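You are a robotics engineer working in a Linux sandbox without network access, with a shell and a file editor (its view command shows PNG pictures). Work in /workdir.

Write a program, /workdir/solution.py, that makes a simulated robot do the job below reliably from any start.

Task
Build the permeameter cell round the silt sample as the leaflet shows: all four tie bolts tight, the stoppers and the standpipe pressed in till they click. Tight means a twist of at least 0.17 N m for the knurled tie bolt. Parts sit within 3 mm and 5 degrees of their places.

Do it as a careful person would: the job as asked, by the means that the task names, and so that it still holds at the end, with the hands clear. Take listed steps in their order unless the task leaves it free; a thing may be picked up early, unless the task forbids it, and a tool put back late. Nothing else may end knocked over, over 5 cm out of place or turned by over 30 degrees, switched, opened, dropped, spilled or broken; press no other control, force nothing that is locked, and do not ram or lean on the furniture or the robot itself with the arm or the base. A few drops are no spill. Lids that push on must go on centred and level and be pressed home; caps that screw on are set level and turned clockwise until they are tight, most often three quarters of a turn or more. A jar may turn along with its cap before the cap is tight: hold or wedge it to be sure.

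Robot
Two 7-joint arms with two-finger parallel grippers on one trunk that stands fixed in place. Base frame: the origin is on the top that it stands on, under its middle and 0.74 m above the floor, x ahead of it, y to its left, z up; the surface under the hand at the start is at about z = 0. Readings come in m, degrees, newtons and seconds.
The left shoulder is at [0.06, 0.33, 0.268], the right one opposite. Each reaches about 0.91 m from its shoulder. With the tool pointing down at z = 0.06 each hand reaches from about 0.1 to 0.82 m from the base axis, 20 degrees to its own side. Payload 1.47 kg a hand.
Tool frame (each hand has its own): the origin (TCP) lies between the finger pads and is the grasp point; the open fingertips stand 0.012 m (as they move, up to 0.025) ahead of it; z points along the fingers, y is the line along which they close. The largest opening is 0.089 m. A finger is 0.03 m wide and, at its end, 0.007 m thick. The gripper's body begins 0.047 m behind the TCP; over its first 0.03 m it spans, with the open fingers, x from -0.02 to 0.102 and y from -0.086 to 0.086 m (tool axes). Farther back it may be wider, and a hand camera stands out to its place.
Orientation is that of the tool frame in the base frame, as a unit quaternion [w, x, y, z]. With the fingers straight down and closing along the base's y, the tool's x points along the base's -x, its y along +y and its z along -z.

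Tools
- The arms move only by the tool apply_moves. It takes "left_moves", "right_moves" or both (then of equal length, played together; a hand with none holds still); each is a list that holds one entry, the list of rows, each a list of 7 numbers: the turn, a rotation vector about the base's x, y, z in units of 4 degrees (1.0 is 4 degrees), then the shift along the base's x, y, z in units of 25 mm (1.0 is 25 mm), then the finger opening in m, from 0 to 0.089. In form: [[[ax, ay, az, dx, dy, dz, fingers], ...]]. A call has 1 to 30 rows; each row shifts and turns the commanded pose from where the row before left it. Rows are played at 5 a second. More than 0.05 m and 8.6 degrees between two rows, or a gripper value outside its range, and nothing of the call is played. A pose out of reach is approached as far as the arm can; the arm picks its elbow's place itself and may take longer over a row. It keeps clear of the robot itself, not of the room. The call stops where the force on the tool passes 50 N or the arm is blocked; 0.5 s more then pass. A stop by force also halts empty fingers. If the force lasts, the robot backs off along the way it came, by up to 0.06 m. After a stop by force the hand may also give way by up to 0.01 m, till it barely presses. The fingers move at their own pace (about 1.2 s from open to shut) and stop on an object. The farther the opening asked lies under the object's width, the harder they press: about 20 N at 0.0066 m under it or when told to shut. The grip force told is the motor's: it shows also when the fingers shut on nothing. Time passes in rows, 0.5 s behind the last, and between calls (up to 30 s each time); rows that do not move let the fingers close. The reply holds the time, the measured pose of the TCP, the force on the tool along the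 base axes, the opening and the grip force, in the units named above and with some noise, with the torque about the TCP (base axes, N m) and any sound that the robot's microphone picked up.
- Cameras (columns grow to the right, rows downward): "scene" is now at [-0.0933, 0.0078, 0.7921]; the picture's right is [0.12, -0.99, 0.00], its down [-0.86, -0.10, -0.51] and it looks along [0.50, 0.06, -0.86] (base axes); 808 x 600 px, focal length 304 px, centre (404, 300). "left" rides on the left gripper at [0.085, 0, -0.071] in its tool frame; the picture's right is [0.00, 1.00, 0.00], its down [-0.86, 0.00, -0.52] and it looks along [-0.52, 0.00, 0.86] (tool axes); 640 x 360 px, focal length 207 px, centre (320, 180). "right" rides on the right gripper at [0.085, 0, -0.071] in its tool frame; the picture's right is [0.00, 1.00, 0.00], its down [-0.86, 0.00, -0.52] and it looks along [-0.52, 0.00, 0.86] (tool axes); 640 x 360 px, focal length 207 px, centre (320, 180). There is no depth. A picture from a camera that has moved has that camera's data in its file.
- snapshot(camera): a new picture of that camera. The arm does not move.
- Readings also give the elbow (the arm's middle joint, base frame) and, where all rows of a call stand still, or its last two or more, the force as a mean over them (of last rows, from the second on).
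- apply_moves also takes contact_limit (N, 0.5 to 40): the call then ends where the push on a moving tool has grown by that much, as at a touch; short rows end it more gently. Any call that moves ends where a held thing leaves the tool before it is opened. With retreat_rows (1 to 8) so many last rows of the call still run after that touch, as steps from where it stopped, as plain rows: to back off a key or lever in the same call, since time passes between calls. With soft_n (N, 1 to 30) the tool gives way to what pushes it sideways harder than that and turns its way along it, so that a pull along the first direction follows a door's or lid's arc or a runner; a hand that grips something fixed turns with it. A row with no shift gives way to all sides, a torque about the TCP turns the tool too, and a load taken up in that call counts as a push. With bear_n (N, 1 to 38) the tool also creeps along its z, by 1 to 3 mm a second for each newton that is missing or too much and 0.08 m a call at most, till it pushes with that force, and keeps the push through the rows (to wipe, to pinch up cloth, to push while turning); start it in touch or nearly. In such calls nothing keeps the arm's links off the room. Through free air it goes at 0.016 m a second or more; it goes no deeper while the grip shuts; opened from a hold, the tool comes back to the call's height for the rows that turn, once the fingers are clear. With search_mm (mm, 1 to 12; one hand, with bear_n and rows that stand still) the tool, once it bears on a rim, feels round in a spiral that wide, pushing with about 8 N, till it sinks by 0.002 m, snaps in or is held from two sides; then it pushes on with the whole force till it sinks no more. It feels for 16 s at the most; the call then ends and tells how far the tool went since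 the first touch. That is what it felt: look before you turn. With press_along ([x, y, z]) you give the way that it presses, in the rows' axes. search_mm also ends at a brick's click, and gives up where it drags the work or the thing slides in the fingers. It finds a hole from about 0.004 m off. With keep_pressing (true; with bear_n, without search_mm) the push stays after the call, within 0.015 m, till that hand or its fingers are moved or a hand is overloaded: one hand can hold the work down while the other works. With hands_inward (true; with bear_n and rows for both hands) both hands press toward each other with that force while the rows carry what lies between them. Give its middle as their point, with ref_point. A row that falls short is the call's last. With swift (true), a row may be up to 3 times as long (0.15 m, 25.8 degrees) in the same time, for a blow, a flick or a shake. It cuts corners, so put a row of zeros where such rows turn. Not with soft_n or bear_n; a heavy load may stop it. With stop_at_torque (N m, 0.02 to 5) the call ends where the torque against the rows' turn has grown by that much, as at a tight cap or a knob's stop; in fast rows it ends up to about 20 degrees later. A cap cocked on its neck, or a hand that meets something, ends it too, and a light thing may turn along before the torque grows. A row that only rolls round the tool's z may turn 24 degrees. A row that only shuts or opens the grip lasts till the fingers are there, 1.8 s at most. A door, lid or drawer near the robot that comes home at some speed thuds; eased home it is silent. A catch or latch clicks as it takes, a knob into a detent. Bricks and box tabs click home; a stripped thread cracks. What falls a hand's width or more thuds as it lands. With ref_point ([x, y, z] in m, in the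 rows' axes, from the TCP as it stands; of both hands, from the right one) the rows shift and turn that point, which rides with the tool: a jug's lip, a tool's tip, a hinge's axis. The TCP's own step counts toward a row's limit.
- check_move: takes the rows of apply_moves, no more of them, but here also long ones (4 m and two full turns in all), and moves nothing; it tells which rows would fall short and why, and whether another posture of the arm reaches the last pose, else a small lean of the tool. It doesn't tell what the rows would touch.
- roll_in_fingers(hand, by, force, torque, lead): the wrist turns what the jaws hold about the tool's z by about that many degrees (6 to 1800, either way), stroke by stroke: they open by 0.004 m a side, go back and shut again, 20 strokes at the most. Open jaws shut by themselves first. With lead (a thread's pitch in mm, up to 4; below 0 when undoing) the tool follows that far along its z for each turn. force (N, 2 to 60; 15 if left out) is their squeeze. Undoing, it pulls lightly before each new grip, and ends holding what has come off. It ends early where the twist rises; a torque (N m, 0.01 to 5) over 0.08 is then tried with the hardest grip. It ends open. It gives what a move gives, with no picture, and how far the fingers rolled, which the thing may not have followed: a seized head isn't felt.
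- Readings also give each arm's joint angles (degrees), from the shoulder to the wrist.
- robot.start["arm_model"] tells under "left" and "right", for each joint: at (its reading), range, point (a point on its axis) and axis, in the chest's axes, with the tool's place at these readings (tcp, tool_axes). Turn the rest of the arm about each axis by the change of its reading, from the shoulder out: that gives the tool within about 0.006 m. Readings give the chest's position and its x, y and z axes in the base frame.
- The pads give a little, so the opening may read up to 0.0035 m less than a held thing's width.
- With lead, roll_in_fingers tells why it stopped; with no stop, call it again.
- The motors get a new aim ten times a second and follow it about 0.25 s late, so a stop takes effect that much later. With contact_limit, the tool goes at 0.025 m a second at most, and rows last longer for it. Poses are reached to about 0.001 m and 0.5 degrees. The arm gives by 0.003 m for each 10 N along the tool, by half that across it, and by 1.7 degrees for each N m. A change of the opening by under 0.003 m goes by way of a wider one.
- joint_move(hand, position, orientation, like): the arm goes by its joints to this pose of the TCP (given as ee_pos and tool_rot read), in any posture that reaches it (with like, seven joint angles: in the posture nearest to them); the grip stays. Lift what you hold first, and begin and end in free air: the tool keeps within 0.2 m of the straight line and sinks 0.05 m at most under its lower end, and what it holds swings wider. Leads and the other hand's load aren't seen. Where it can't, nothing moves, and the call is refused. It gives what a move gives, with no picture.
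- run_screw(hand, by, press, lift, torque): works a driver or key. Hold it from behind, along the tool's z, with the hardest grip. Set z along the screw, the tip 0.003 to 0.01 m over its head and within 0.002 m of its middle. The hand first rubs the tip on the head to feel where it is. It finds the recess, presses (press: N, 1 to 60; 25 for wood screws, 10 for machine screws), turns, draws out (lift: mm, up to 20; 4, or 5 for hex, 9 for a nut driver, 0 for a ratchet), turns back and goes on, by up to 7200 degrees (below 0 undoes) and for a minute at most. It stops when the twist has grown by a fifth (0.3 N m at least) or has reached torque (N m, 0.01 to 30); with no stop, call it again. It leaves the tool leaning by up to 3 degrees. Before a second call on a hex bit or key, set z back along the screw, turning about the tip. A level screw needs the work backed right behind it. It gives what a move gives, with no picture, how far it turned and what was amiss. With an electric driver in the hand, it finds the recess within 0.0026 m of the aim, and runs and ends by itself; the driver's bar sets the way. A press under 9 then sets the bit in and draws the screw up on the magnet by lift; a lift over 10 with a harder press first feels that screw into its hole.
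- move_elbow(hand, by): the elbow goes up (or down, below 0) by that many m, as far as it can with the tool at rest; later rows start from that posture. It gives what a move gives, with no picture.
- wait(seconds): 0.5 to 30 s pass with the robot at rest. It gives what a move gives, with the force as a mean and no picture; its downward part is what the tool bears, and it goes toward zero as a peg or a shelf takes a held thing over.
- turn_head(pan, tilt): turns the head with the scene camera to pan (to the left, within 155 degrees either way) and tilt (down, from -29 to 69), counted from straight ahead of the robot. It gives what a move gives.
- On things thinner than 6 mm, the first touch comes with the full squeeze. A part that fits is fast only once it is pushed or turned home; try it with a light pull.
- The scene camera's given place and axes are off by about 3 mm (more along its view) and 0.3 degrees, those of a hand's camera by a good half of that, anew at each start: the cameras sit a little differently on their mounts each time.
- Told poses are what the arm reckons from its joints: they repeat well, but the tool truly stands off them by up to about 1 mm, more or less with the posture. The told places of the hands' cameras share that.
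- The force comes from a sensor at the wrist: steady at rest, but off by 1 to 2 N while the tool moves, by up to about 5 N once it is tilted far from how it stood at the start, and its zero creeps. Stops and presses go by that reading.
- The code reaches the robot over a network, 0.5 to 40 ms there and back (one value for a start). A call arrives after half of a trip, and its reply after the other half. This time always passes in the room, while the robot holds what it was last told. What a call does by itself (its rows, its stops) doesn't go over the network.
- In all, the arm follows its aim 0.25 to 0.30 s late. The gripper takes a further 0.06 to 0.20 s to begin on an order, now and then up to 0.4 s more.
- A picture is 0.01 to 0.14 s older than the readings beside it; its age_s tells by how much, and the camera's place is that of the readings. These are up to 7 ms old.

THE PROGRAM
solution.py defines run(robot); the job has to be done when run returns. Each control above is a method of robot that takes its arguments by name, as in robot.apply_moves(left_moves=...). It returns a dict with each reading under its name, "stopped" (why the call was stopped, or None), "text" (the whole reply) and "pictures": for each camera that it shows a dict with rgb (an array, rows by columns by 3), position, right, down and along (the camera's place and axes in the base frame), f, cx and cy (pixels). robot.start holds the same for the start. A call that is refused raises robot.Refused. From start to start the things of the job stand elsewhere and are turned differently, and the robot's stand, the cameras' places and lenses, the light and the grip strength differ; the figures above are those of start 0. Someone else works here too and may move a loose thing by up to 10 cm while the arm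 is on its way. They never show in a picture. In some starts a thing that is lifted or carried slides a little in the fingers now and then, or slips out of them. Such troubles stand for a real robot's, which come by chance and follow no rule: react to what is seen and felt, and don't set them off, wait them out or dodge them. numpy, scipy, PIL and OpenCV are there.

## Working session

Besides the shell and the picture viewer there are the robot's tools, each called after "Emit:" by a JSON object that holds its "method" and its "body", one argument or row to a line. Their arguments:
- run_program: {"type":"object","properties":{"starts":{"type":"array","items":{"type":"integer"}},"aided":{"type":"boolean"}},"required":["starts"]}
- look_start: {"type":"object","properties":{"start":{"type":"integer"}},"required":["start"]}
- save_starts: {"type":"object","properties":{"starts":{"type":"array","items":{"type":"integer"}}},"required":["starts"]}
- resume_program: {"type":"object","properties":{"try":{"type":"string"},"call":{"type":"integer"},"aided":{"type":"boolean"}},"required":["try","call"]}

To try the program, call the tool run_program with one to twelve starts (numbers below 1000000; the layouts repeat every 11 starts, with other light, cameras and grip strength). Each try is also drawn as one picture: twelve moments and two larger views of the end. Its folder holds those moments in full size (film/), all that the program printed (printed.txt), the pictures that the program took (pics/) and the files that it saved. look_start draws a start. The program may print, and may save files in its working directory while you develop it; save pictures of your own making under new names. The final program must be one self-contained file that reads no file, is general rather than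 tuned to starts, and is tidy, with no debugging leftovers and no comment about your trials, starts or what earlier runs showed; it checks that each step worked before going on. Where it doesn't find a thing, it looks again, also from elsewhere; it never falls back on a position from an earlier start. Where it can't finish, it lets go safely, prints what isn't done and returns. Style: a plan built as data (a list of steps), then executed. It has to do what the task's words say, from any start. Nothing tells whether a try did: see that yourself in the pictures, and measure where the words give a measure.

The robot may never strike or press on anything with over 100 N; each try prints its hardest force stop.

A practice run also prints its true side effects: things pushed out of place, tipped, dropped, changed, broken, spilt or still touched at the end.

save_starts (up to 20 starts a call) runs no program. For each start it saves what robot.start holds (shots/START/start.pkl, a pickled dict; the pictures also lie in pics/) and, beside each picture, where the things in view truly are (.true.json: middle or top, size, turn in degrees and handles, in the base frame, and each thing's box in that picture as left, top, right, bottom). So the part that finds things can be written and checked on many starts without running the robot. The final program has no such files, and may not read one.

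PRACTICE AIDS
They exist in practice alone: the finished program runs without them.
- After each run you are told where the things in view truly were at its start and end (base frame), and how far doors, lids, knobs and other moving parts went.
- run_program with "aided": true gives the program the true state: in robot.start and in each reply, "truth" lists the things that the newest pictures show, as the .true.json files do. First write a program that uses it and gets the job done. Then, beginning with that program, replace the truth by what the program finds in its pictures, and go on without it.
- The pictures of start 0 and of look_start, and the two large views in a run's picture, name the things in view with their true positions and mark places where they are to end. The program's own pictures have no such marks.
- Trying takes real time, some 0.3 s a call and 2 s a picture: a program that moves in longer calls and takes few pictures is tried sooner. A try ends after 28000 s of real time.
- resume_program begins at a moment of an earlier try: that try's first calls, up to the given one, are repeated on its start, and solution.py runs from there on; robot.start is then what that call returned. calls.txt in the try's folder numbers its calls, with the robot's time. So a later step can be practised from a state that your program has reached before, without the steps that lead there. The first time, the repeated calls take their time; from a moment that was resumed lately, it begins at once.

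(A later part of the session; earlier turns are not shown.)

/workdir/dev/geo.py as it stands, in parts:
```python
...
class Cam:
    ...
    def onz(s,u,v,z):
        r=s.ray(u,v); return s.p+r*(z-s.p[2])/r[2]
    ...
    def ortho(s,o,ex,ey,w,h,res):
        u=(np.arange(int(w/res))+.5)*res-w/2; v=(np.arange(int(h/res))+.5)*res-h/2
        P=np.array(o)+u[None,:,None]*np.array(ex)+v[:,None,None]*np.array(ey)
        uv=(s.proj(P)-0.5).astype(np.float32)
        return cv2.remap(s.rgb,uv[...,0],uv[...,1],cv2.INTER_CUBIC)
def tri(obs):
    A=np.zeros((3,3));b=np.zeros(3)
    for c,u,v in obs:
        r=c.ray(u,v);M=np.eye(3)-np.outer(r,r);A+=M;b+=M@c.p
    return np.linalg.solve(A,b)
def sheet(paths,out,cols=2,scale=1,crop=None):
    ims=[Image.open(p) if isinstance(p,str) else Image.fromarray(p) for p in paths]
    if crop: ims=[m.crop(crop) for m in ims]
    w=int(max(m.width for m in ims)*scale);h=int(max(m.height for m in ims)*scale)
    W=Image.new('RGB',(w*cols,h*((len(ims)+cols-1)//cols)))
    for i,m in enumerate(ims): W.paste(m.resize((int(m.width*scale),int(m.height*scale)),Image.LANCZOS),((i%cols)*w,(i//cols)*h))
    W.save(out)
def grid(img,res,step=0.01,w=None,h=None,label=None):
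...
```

Emit:
{"method": "run_program", "body": {
  "starts": [4]
}}

```text
start 4: the program ran to its end; ended at 131 s after 81 calls; force stops 0; side effects: none; picture: runs/004_start4/film.png
truly, at the start (base frame, m): permeameter base middle [0.405, -0.064, 0.017], turned 85.0 degrees; porous stone middle [0.588, -0.244, 0.011], turned 91.0 degrees; rubber gasket middle [0.51, -0.246, 0.015], turned 91.0 degrees; sample ring middle [0.428, -0.248, 0.032], turned 91.0 degrees; porous stone middle [0.591, -0.348, 0.011], turned 91.0 degrees; rubber gasket middle [0.513, -0.35, 0.015], turned 91.0 degrees; cell spring middle [0.431, -0.352, 0.021], turned 91.0 degrees; cell collar middle [0.352, -0.302, 0.026], turned 91.0 degrees; cell head plate middle [0.585, 0.193, 0.023], turned 90.0 degrees; bolt bush middle [0.495, 0.112, 0.013], turned 90.0 degrees; bolt bush middle [0.495, 0.166, 0.013], turned 90.0 degrees; bolt bush middle [0.494, 0.22, 0.013], turned 90.0 degrees; bolt bush middle [0.494, 0.274, 0.013], turned 90.0 degrees; knurled tie bolt middle [0.361, 0.111, 0.078], turned 90.0 degrees; knurled tie bolt middle [0.361, 0.165, 0.078], turned 90.0 degrees; knurled tie bolt middle [0.36, 0.219, 0.078], turned 90.0 degrees
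truly, at the end (base frame, m): permeameter base middle [0.405, -0.064, 0.017], turned 85.0 degrees; porous stone middle [0.588, -0.244, 0.011], turned 91.0 degrees; rubber gasket middle [0.51, -0.246, 0.015], turned 91.0 degrees; sample ring middle [0.428, -0.248, 0.032], turned 91.0 degrees; porous stone middle [0.591, -0.348, 0.011], turned 91.0 degrees; rubber gasket middle [0.513, -0.35, 0.015], turned 91.0 degrees; cell spring middle [0.431, -0.352, 0.021], turned 91.0 degrees; cell collar middle [0.352, -0.302, 0.026], turned 91.0 degrees; cell head plate middle [0.585, 0.193, 0.023], turned 90.0 degrees; bolt bush middle [0.495, 0.112, 0.013], turned 90.0 degrees; bolt bush middle [0.495, 0.166, 0.013], turned 90.0 degrees; bolt bush middle [0.494, 0.22, 0.013], turned 90.0 degrees; bolt bush middle [0.494, 0.274, 0.013], turned 90.0 degrees; knurled tie bolt middle [0.361, 0.111, 0.078], turned 90.0 degrees; knurled tie bolt middle [0.361, 0.165, 0.078], turned 90.0 degrees; knurled tie bolt middle [0.36, 0.219, 0.078], turned 90.0 degrees
96.5]
base right [ 0.386 -0.074  0.12 ] [ 0.3 -0.5  0.8] [ 0.   -0.11 -0.23] [22.5, -1.3, 15.5, 137.6, 0.5, 43.5, -142.2]
base right [ 0.449 -0.074  0.163] [-0.4 -0.7  2. ] [-0.    0.11 -0.23] [21.2, 3.5, 12.2, 123.7, -0.8, 52.9, 34.1]
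base right [ 0.418 -0.087  0.12 ] [-0.8 -0.8  2.1] [-0.11  0.04 -0.28] [22.5, 1.7, 11.7, 133.9, -0.5, 44.5, 79.8]
base right [ 0.405 -0.093  0.12 ] [-0.4 -0.6  2.1] [-0.16 -0.   -0.  ] [22.7, -0.7, 11.8, 136.7, 0.1, 44.0, 124.4]
rt right [ 0.588 -0.3    0.076] [-0.7 -1.5  2.4] [ 0.   -0.11 -0.11] [15.0, 22.7, -12.7, 114.1, 7.0, 43.8, -1.7]
rt right [ 0.518 -0.3    0.076] [-0.1 -0.9  2.7] [ 0.   -0.11 -0.11] [16.9, 11.6, -13.3, 130.3, 4.2, 38.4, 0.7]
rt right [ 0.433 -0.3    0.104] [-0.3 -1.9  2.1] [ 0.   -0.11 -0.11] [17.6, -6.9, -13.4, 146.6, -2.6, 40.1, 6.4]
rt right [ 0.373 -0.3    0.122] [-0.  -1.   2.1] [ 0.   -0.11 -0.11] [18.4, -21.8, -13.6, 156.6, -7.2, 44.7, 10.9]
rt right [ 0.36  -0.307  0.122] [ 0.2 -1.9  2.1] [ 0.    0.   -0.32] [31.6, -27.3, -29.0, 158.5, -17.6, 47.2, -72.0]
rt right [ 0.43  -0.317  0.122] [-0.1 -1.7  2.5] [ 0.    0.   -0.32] [36.2, -11.8, -34.5, 146.0, -9.6, 44.2, -80.5]
rt right [ 0.55  -0.322  0.093] [ 0.  -2.3  2.2] [ 0.    0.   -0.32] [35.3, 17.6, -35.8, 122.2, 14.7, 44.4, -99.5]
rtside right [ 0.55  -0.395  0.069] [-1.  -1.4  3.8] [ 0.05 -0.08 -0.28] [16.5, 34.6, -43.6, 109.4, 57.1, 75.7, 34.3]
rtside right [ 0.4   -0.404  0.093] [-0.7 -1.7  4. ] [ 0.05 -0.08 -0.28] [27.5, 5.4, -57.8, 139.1, 38.7, 64.1, 33.9]
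lt left [0.586 0.19  0.221] [ 0.4 -0.7 -0.7] [-0.23  0.    0.23] [13.9, 14.5, 1.1, 99.9, -0.1, 65.5, 15.3]
lt left [0.583 0.19  0.086] [ 0.2 -0.8 -0.5] [-0.23  0.    0.23] [13.9, 23.7, 1.2, 110.5, -0.4, 45.7, 15.5]
lt left [0.528 0.13  0.103] [ 0.7 -0.3 -0.7] [-0.23  0.    0.23] [19.8, 16.7, 3.5, 117.8, -1.1, 45.4, 24.2]
lt left [0.625 0.19  0.083] [ 1.  -1.1 -0.5] [ 0.22  0.13 -0.06] [11.3, 64.4, 0.6, 40.7, 5.3, 104.5, 11.6]
lt left [0.586 0.19  0.184] [ 1. -1. -1.] [ 0.18 -0.09 -0.18] [11.0, 55.3, 1.4, 41.6, 6.3, 117.3, 13.4]
lt left [0.419 0.19  0.24 ] [ 0.3  0.  -0.5] [-0.11  0.23  0.11] [17.3, -16.5, 3.6, 131.9, 1.3, 64.7, 20.3]
lt left [0.4   0.171 0.24 ] [ 0.8 -0.1 -0.5] [ 0.16 -0.16  0.32] [29.7, -18.6, -4.2, 133.8, -1.7, 64.6, -63.2]
lt left [0.4   0.239 0.24 ] [ 0.8 -0.7 -0.6] [-0.08 -0.08  0.  ] [-0.1, -23.9, 13.4, 137.7, 6.1, 65.6, 99.7]
ltside left [0.46  0.359 0.138] [ 0.2 -0.9 -0.9] [ 0.18 -0.16  0.31] [-12.3, 3.4, -8.0, 131.8, 37.3, 63.7, 47.2]
real 143.50375938415527
```

```bash
ls /workdir/runs/004*
```

```text
calls.txt
film
film.png
log.pkl
pics
printed.txt
solution.py
```

```bash
cd /workdir/dev; head -14 ../runs/004_start4/printed.txt; python3 -c "
from geo import *
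import pickle
L=pickle.load(open('../runs/004_start4/log.pkl','rb'))
print([(i,l['tag']) for i,l in enumerate(L)])
sheet([l['pic']['rgb'] for l in L[:6]],'/tmp/a.png',3,1.8,crop=(180,0,460,280))
sheet([l['pic']['rgb'] for l in L if l['tag'] in('rt','rtside')][:9],'/tmp/b.png',2,1.2,crop=(0,0,640,260))
sheet([l['pic']['rgb'] for l in L if l['tag'] in('lt','ltside')][1:],'/tmp/c.png',2,1.1)
"
```

```text
0.06 0.0601
0.035 0.0348
0.02 0.02
0.0 0.0
base right [ 0.408 -0.074  0.094] [ 0.5 -0.2  0.4] [ 0.11  0.23 -0.  ] [30.6, 5.0, 5.6, 135.2, -0.5, 39.9, 36.6]
base right [ 0.407 -0.072  0.094] [ 1.2 -0.3  0.1] [-0.09  0.21 -0.33] [28.1, 5.3, 8.4, 134.9, -1.1, 40.0, -7.4]
base right [ 0.405 -0.071  0.094] [ 0.9 -0.4  0.1] [-0.16 -0.   -0.32] [25.6, 5.1, 11.2, 135.3, -1.7, 39.8, -51.7]
base right [ 0.403 -0.072  0.094] [ 0.8 -0.   0.7] [ 0.06 -0.15 -0.13] [23.1, 4.6, 13.8, 135.9, -1.9, 39.6, -96.5]
base right [ 0.386 -0.074  0.12 ] [ 0.3 -0.5  0.8] [ 0.   -0.11 -0.23] [22.5, -1.3, 15.5, 137.6, 0.5, 43.5, -142.2]
base right [ 0.449 -0.074  0.163] [-0.4 -0.7  2. ] [-0.    0.11 -0.23] [21.2, 3.5, 12.2, 123.7, -0.8, 52.9, 34.1]
base right [ 0.418 -0.087  0.12 ] [-0.8 -0.8  2.1] [-0.11  0.04 -0.28] [22.5, 1.7, 11.7, 133.9, -0.5, 44.5, 79.8]
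base right [ 0.405 -0.093  0.12 ] [-0.4 -0.6  2.1] [-0.16 -0.   -0.  ] [22.7, -0.7, 11.8, 136.7, 0.1, 44.0, 124.4]
rt right [ 0.588 -0.3    0.076] [-0.7 -1.5  2.4] [ 0.   -0.11 -0.11] [15.0, 22.7, -12.7, 114.1, 7.0, 43.8, -1.7]
rt right [ 0.518 -0.3    0.076] [-0.1 -0.9  2.7] [ 0.   -0.11 -0.11] [16.9, 11.6, -13.3, 130.3, 4.2, 38.4, 0.7]
[(0, 'grip_side'), (1, 'grip_front89'), (2, 'grip_front0.06'), (3, 'grip_front0.035'), (4, 'grip_front0.02'), (5, 'grip_front0.0'), (6, 'base'), (7, 'base'), (8, 'base'), (9, 'base'), (10, 'base'), (11, 'base'), (12, 'base'), (13, 'base'), (14, 'rt'), (15, 'rt'), (16, 'rt'), (17, 'rt'), (18, 'rt'), (19, 'rt'), (20, 'rt'), (21, 'rtside'), (22, 'rtside'), (23, 'lt'), (24, 'lt'), (25, 'lt'), (26, 'lt'), (27, 'lt'), (28, 'lt'), (29, 'lt'), (30, 'lt'), (31, 'ltside')]
```

View /tmp/a.png

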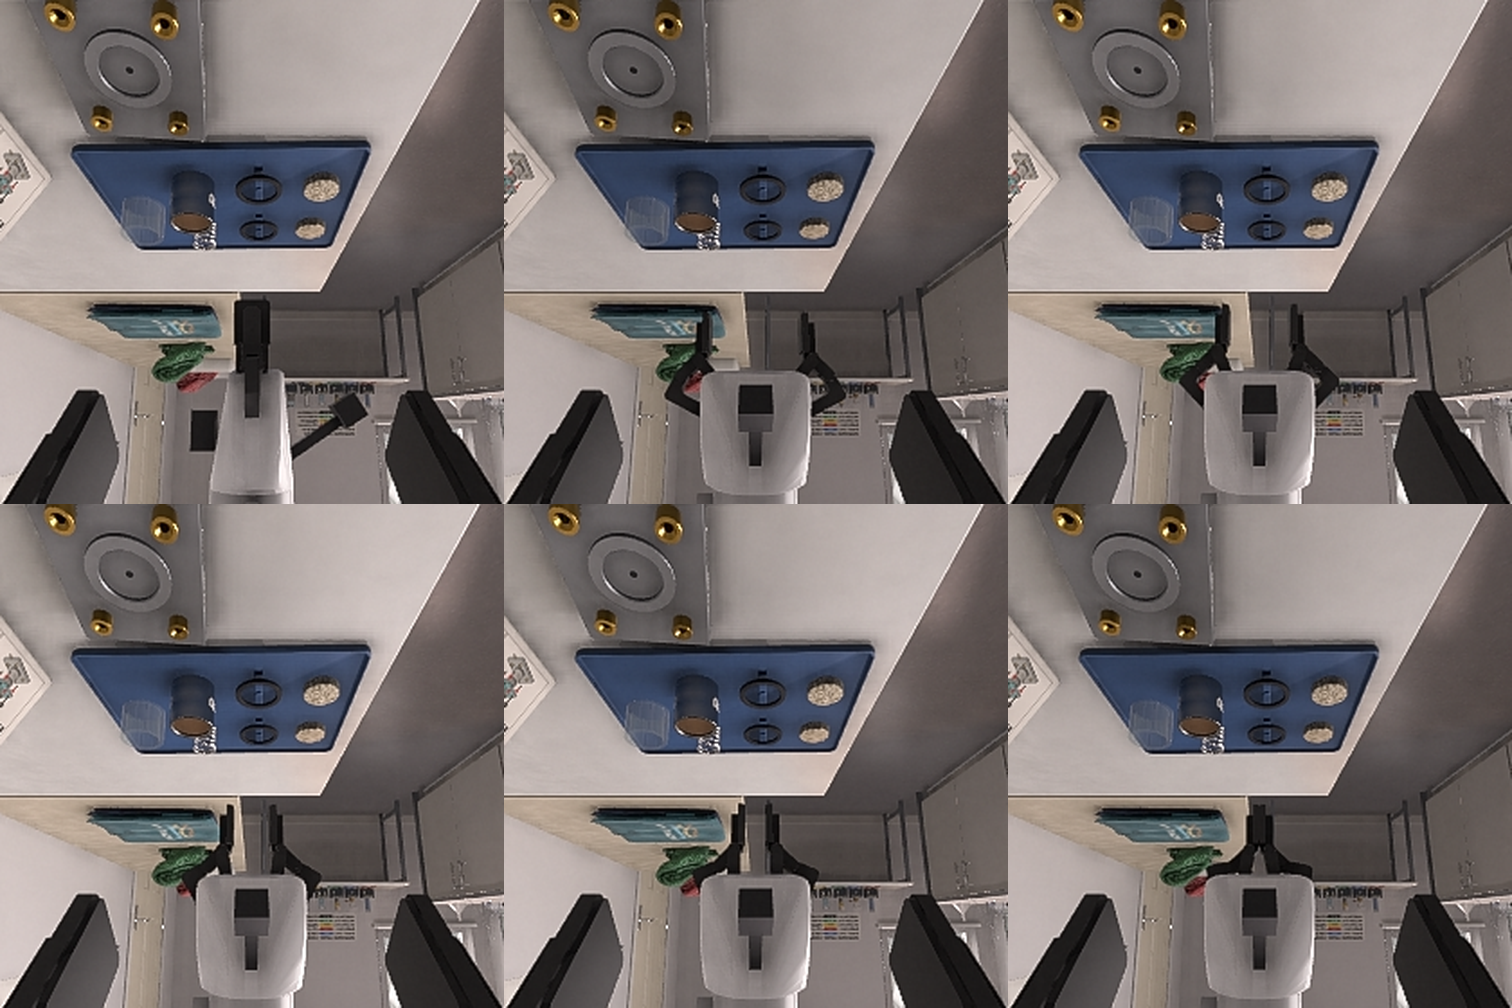

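View /tmp/b.png

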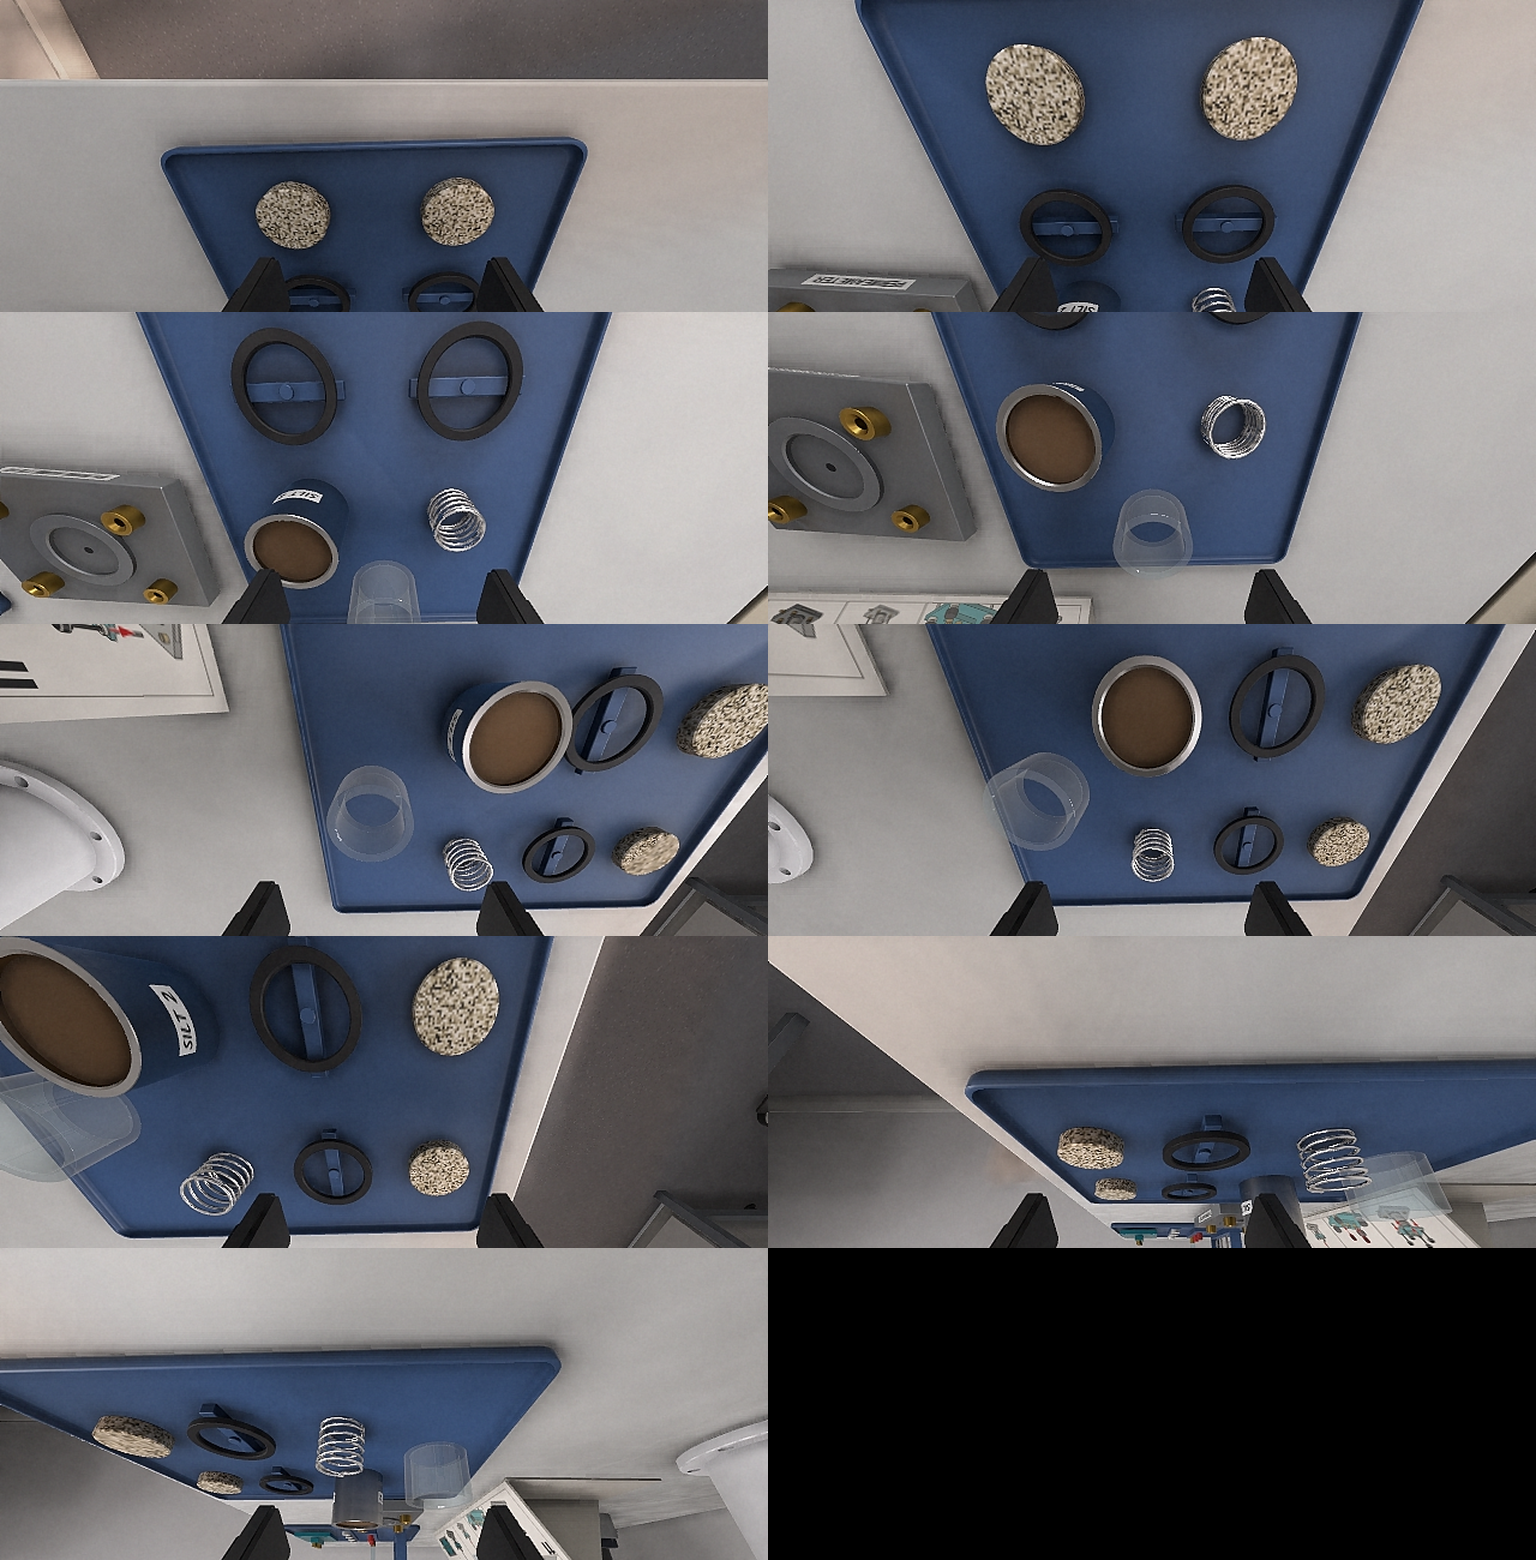

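View /tmp/c.png

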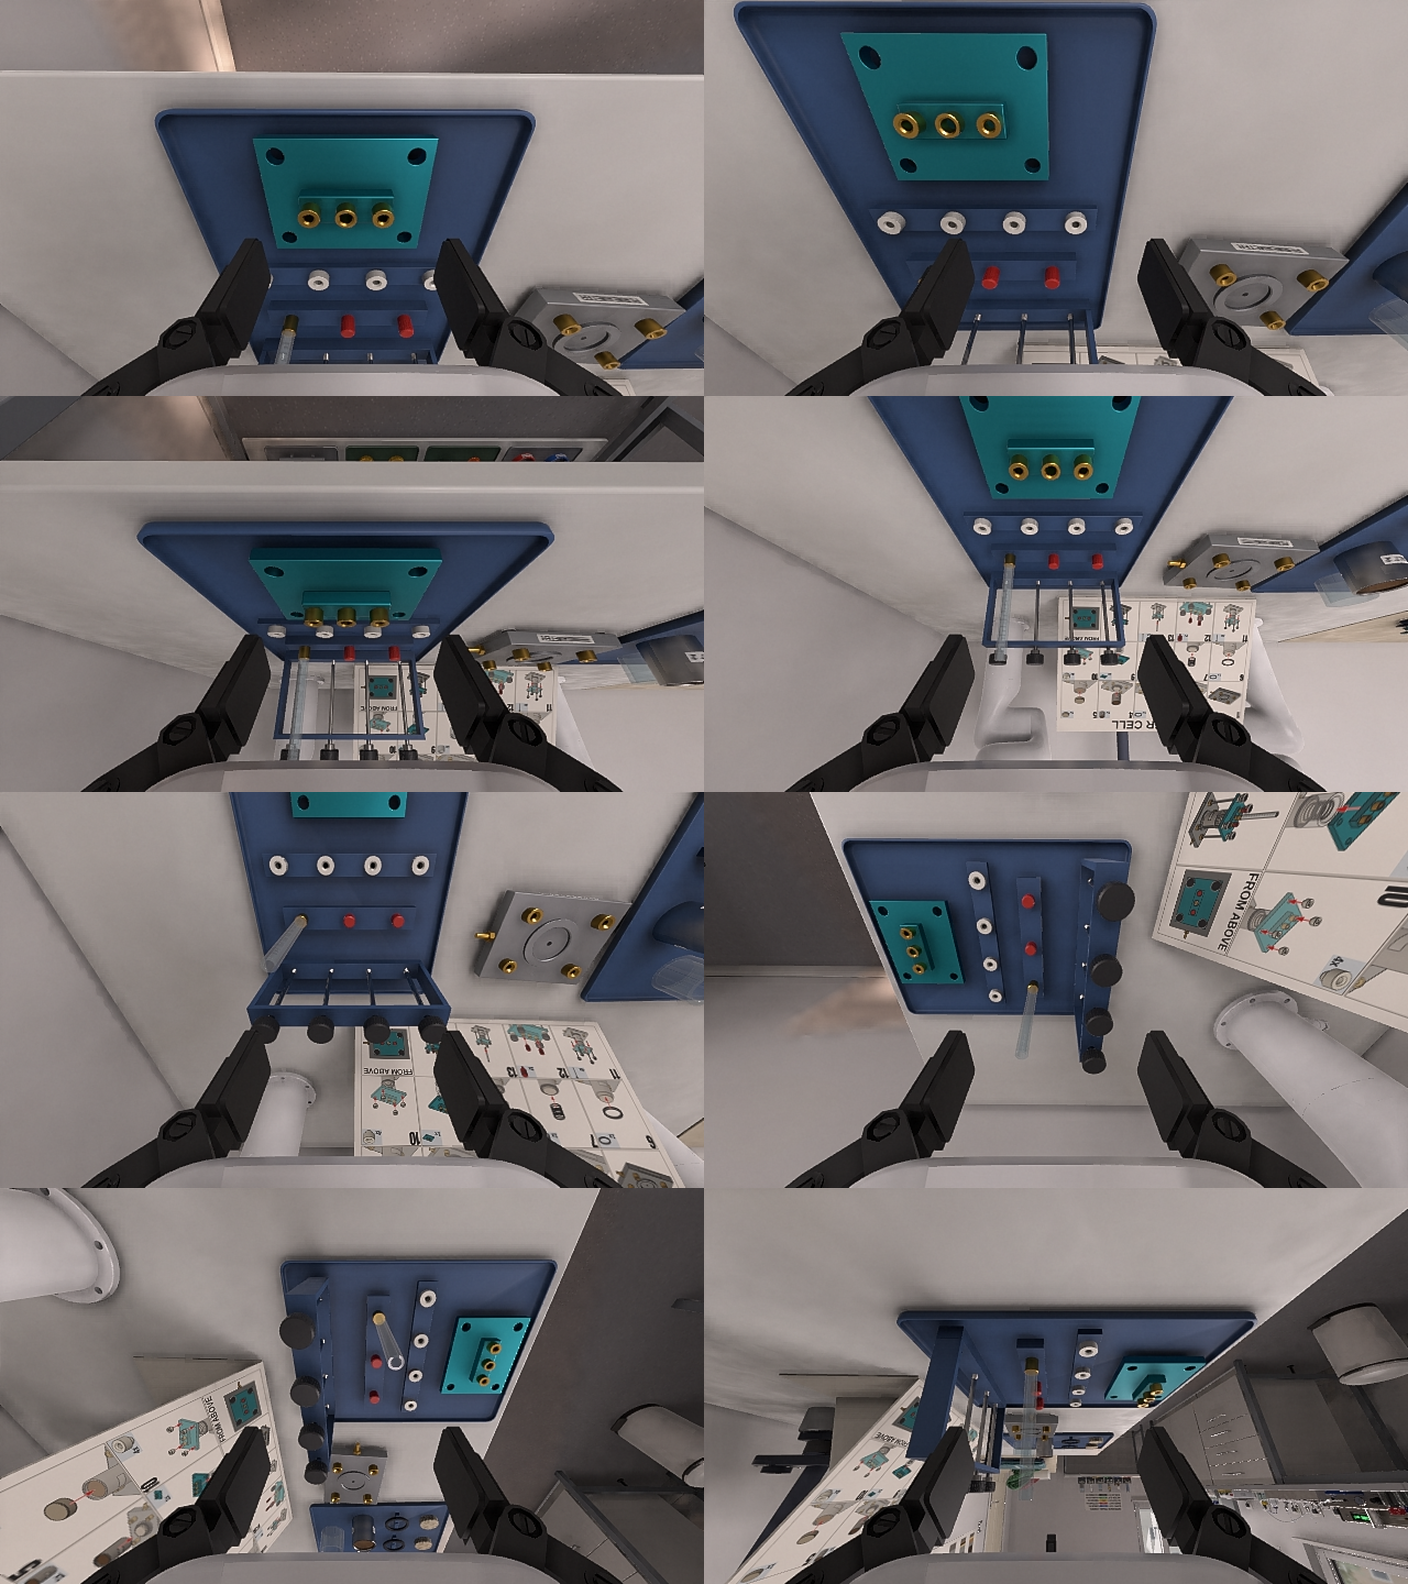

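```bash
cd /workdir/dev; python3 -c "
from geo import *
import pickle
np.set_printoptions(precision=4,suppress=True)
L=pickle.load(open('../runs/004_start4/log.pkl','rb'))
C=[Cam(l['pic']) for l in L]
o=[]
for i in (0,1,3,5):
    p=np.array(L[i]['read']['right_ee_pos'])
    o.append(grid(C[i].ortho(p+[0,0,0.07],[1,0,0],[0,0,-1],0.22,0.22,0.0005),0.0005))
o.append(grid(C[26].ortho([0.44,0.2,0.08],[0,1,0],[0,0,-1],0.22,0.22,0.0005),0.0005))
o.append(grid(C[31].ortho([0.44,0.25,0.08],[1,0,0],[0,0,-1],0.22,0.22,0.0005),0.0005))
sheet(o,'/tmp/a.png',3)
P=lambda i,x,y:(C[23+i+1],(x-(i%2)*704)/1.1,(y-(i//2)*396)/1.1)
print('pipe top',tri([P(4,270,967),P(5,1022,1051),P(6,396,1361)]))
print('pipe foot',tri([P(4,302,918),P(5,1032,986),P(6,379,1319)]))
print('stop1',tri([P(4,349,922),P(5,1031,949),P(6,376,1363),P(1,990,281)]))
print('stop2',tri([P(4,399,922),P(5,1028,902),P(6,374,1399),P(1,1052,280)]))
print('knob',tri([P(4,321,1032),P(5,1101,1024),P(6,303,1393)]))
print('rack corner',tri([P(4,248,1010),P(6,312,1300)]))
print('tray corners',C[27+1].onz(0,0,0), [C[30].onz((x)/1.1,(y-1188)/1.1,0.012) for x,y in ((280,1261),(558,1261),(503,1422))])
"
```

```text
pipe top [0.4326 0.2506 0.1549]
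pipe foot [0.4348 0.2497 0.03  ]
stop1 [0.4331 0.1925 0.0302]
stop2 [0.4334 0.1335 0.0303]
knob [0.36   0.2192 0.1491]
rack corner [0.3716 0.2907 0.1307]
tray corners [0.5567 0.5556 0.    ] [array([0.3184, 0.3107, 0.012 ]), array([0.6372, 0.3102, 0.012 ]), array([0.6563, 0.0711, 0.012 ])]
```

View /tmp/a.png

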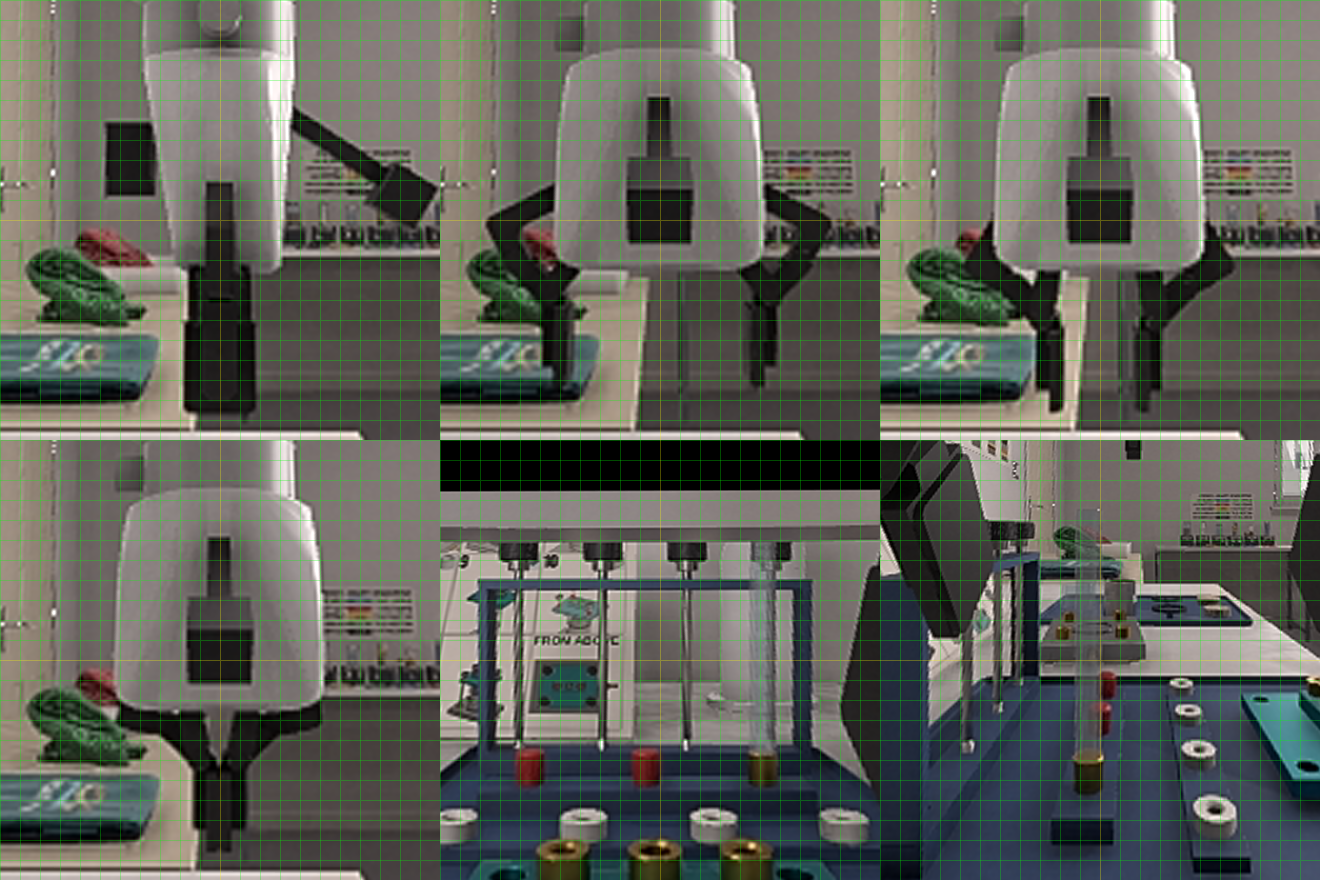

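```bash
cd /workdir/dev; cat > meas.py <<'EOF'
"""dev only: multi-view measuring of dimensions"""
from geo import *
import pickle
from scipy.spatial.transform import Rotation as Rot
from scipy.optimize import least_squares
from scipy.ndimage import gaussian_filter1d
np.set_printoptions(precision=2,suppress=True,linewidth=150)
def camproj(c,P,m):
    q=(P-c.p)@c.R.T; q=(q-m[:3]/1000)@Rot.from_rotvec(m[3:],degrees=True).as_matrix()
    return q[:,:2]/q[:,2:]*c.f+c.c
def eye(c,m): return c.p+c.R.T@m[:3]/1000
def search(img,uv,n,w):
    t=np.stack([-n[:,1],n[:,0]],1); s=np.arange(-w-2,w+2.01,0.25)
    g=uv[:,None,None]+s[None,:,None,None]*n[:,None,None]+np.array([-1,0,1.])[None,None,:,None]*t[:,None,None]-0.5
    g=g.reshape(len(uv),-1,2).astype(np.float32)
    pr=cv2.remap(img,g[...,0],g[...,1],cv2.INTER_LINEAR).reshape(len(uv),len(s),3,-1).mean(2)
    d=gaussian_filter1d(pr,2.0,axis=1,order=1); d=np.linalg.norm(d,axis=2)[:,8:-8]; s=s[8:-8]
    k=np.clip(np.argmax(d*np.exp(-.5*(s/w)**2),1),1,len(s)-2); i=np.arange(len(uv))
    a,b,c=d[i,k-1],d[i,k],d[i,k+1]
    return s[k]+0.25*np.clip(0.5*(a-c)/np.minimum(a-2*b+c,-1e-9),-1,1), b*4
def circ(x,y,z,r,a0=0,a1=360,n=36,az=0):
    a=np.radians(np.linspace(a0,a1,n,endpoint=False)+(a1-a0)/n/2)+az
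    return np.stack([x+r*np.cos(a),y+r*np.sin(a),z+0*a],1),np.stack([-np.sin(a),np.cos(a),0*a],1)
def line(p,q,n=12):
    t=np.linspace(0.1,0.9,n)[:,None]; p=np.array(p,float);q=np.array(q,float); return p+t*(q-p),np.tile((q-p)/np.linalg.norm(q-p),(n,1))
def cyl(e,x,y,r,z0,z1,top='far',bottom=True,sides=True,n=16):
    az=np.arctan2(e[1]-y,e[0]-x); o=[]
    if top=='far': o.append(circ(x,y,z1,r,95,265,n,az))
    if top=='all': o.append(circ(x,y,z1,r,0,360,2*n,az))
    if np.hypot(e[1]-y,e[0]-x)>1.5*r:
        h=np.degrees(np.arccos(r/np.hypot(e[1]-y,e[0]-x)))
    else: h=48
    if bottom: o.append(circ(x,y,z0,r,-h*.9,h*.9,n,az))
    if sides:
        for sg in(-1,1):
            a=az+sg*np.radians(h); o.append(line([x+r*np.cos(a),y+r*np.sin(a),z0],[x+r*np.cos(a),y+r*np.sin(a),z1],5))
    return o
def solve(C,model,par,free,mount=None,freemount=False,windows=(5,3,2,1.5,1.5),show=None,perview=0.0):
    par=dict(par); m=np.zeros(6) if mount is None else np.array(mount,float); dv=np.zeros((len(C),3))
    def pts(c,par,m,d):
        Rm=Rot.from_euler('z',par.get('yaw',0),degrees=True).as_matrix(); o=np.array([par['x'],par['y'],0.])+d
        E=model(par,(eye(c,m)*1000-o)@Rm); P=np.vstack([e[0] for e in E]);T=np.vstack([e[1] for e in E])
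        return (P@Rm.T+o)/1000,T@Rm.T
    for w in windows:
        obs=[]
        for c,d in zip(C,dv):
            P,T=pts(c,par,m,d); uv=camproj(c,P,m); t=camproj(c,P+T*1e-4,m)-uv; t/=np.linalg.norm(t,axis=1,keepdims=True); n=np.stack([t[:,1],-t[:,0]],1)
            off,st=search(c.rgb.astype(np.float32),uv,n,w)
            ok=(uv[:,0]>3)&(uv[:,0]<637)&(uv[:,1]>3)&(uv[:,1]<335)&(st>5)&~((uv[:,1]>212)&(abs(uv[:,0]-320)>72))
            obs.append((uv+n*off[:,None],n,ok))
        def unpack(x):
            p=dict(par); p.update(zip(free,x)); k=len(free)
            mm=x[k:k+6] if freemount else m; k+=6*freemount
            return p,mm,(x[k:].reshape(-1,3) if perview else dv)
        def res(x):
            p,mm,dd=unpack(x); r=[]
            for c,(tg,n,ok),d in zip(C,obs,dd): r.append((((camproj(c,pts(c,p,mm,d)[0],mm)-tg)*n).sum(1))[ok])
            if freemount: r.append(mm/np.array([2,2,2.5,.2,.2,.2])*0.3)
            if perview: r.append(dd.ravel()/perview*0.3)
            return np.concatenate(r)
        x0=np.r_[[par[k] for k in free],m if freemount else [],dv.ravel() if perview else []]
        r=least_squares(res,x0,loss='cauchy',f_scale=max(0.4,w/4),max_nfev=12); par,m,dv=unpack(r.x)
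    print({k:round(float(par[k]),2) for k in free},'mount',m,'med',round(float(np.median(abs(r.fun))),3))
    if perview: print(dv.T)
    if show:
        o=[]
        for c,d in zip(C,dv):
            uv=camproj(c,pts(c,par,m,d)[0],m); cx,cy=(uv.min(0)+uv.max(0))/2; h=max(np.ptp(uv,axis=0))/2+8; S=380/(2*h)
            im=cv2.warpAffine(c.rgb,np.array([[S,0,-(cx-h)*S+S/2-.5],[0,S,-(cy-h)*S+S/2-.5]]),(380,380),flags=cv2.INTER_CUBIC)
            for u in (uv-[cx-h,cy-h])*S: cv2.circle(im,(int(u[0]),int(u[1])),1,(0,255,0),-1)
            o.append(im)
        show.extend(o) if isinstance(show,list) else sheet(o,show,4)
    return par,m
def base(p,e):
    o=[]
    for sx in(-1,1):
        for sy in(-1,1): o+=cyl(e,sx*p['a'],sy*p['b'],p['rs'],p['zt'],p['zs'])
    o.append(circ(0,0,p['zt'],p['rh'],n=12))
    az=np.arctan2(e[1],e[0])
    o.append(circ(0,0,p['zr'],p['ro'],n=60)); o.append(circ(0,0,p['zr'],p['ri'],-70,70,30,az)); o.append(circ(0,0,p['zt'],p['ri2'],120,240,30,az))
    L,W,z=p['L'],p['W'],p['zt']
    o+=[line([L,-W,z],[L,W,z]),line([-L,-W,z],[-L,W,z]),line([-L,W,z],[L,W,z]),line([-L,-W,z],[L,-W,z])]
    return o
if __name__=='__main__':
    L=pickle.load(open('../runs/004_start4/log.pkl','rb')); C=[Cam(l['pic']) for l in L]
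    for l,c in list(zip(L,C))[6:14:3]:
        print(np.round((c.p-l['read']['right_ee_pos'])*1000,1),np.degrees(np.arcsin(-c.R[2,2])))
    par=dict(x=404.2,y=-75,yaw=85,a=46,b=34,rs=9.5,zt=18,zs=32,rh=3,zr=22,ro=33,ri=23,ri2=23,L=75,W=58)
    par,m=solve(C[6:14],base,par,['x','y','yaw'],freemount=True,windows=(8,5,3))
    par,m=solve(C[6:14],base,par,list(par),m,freemount=True)
    par,m=solve(C[6:14],base,par,list(par),m,freemount=True,perview=0.5,windows=(2,1.5),show='/tmp/a.png')
EOF
python3 meas.py
```

```text
[85.9 -0.1 69.9] 58.605411275351535
[-59.9  60.4  69.7] 58.79289330684035
[ 60.5 -59.7  69.9] 58.80395318888861
{'x': 403.62, 'y': -74.7, 'yaw': 85.67} mount [ 0.23  2.49  1.21  1.02  0.13 -0.63] med 0.709
{'x': 403.61, 'y': -74.6, 'yaw': 85.21, 'a': 45.97, 'b': 33.98, 'rs': 8.82, 'zt': 21.16, 'zs': 30.12, 'rh': 2.78, 'zr': 24.78, 'ro': 32.77, 'ri': 23.49, 'ri2': 24.39, 'L': 74.29, 'W': 57.17} mount [ 0.22  1.59  0.75  0.3   0.12 -0.23] med 0.245
{'x': 403.66, 'y': -74.56, 'yaw': 84.98, 'a': 46.13, 'b': 34.09, 'rs': 8.89, 'zt': 20.76, 'zs': 29.75, 'rh': 2.81, 'zr': 24.26, 'ro': 32.88, 'ri': 23.61, 'ri2': 24.39, 'L': 74.36, 'W': 57.14} mount [ 0.62  0.71  0.65  0.13 -0.   -0.02] med 0.185
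[[ 0.43  0.01 -0.22  0.11  0.11 -0.29  0.05 -0.14]
 [-0.11 -0.15  0.25 -0.18  0.13  0.17  0.11 -0.22]
 [ 0.39  0.13 -0.09 -0.38 -0.53  0.16 -0.1   0.27]]
```

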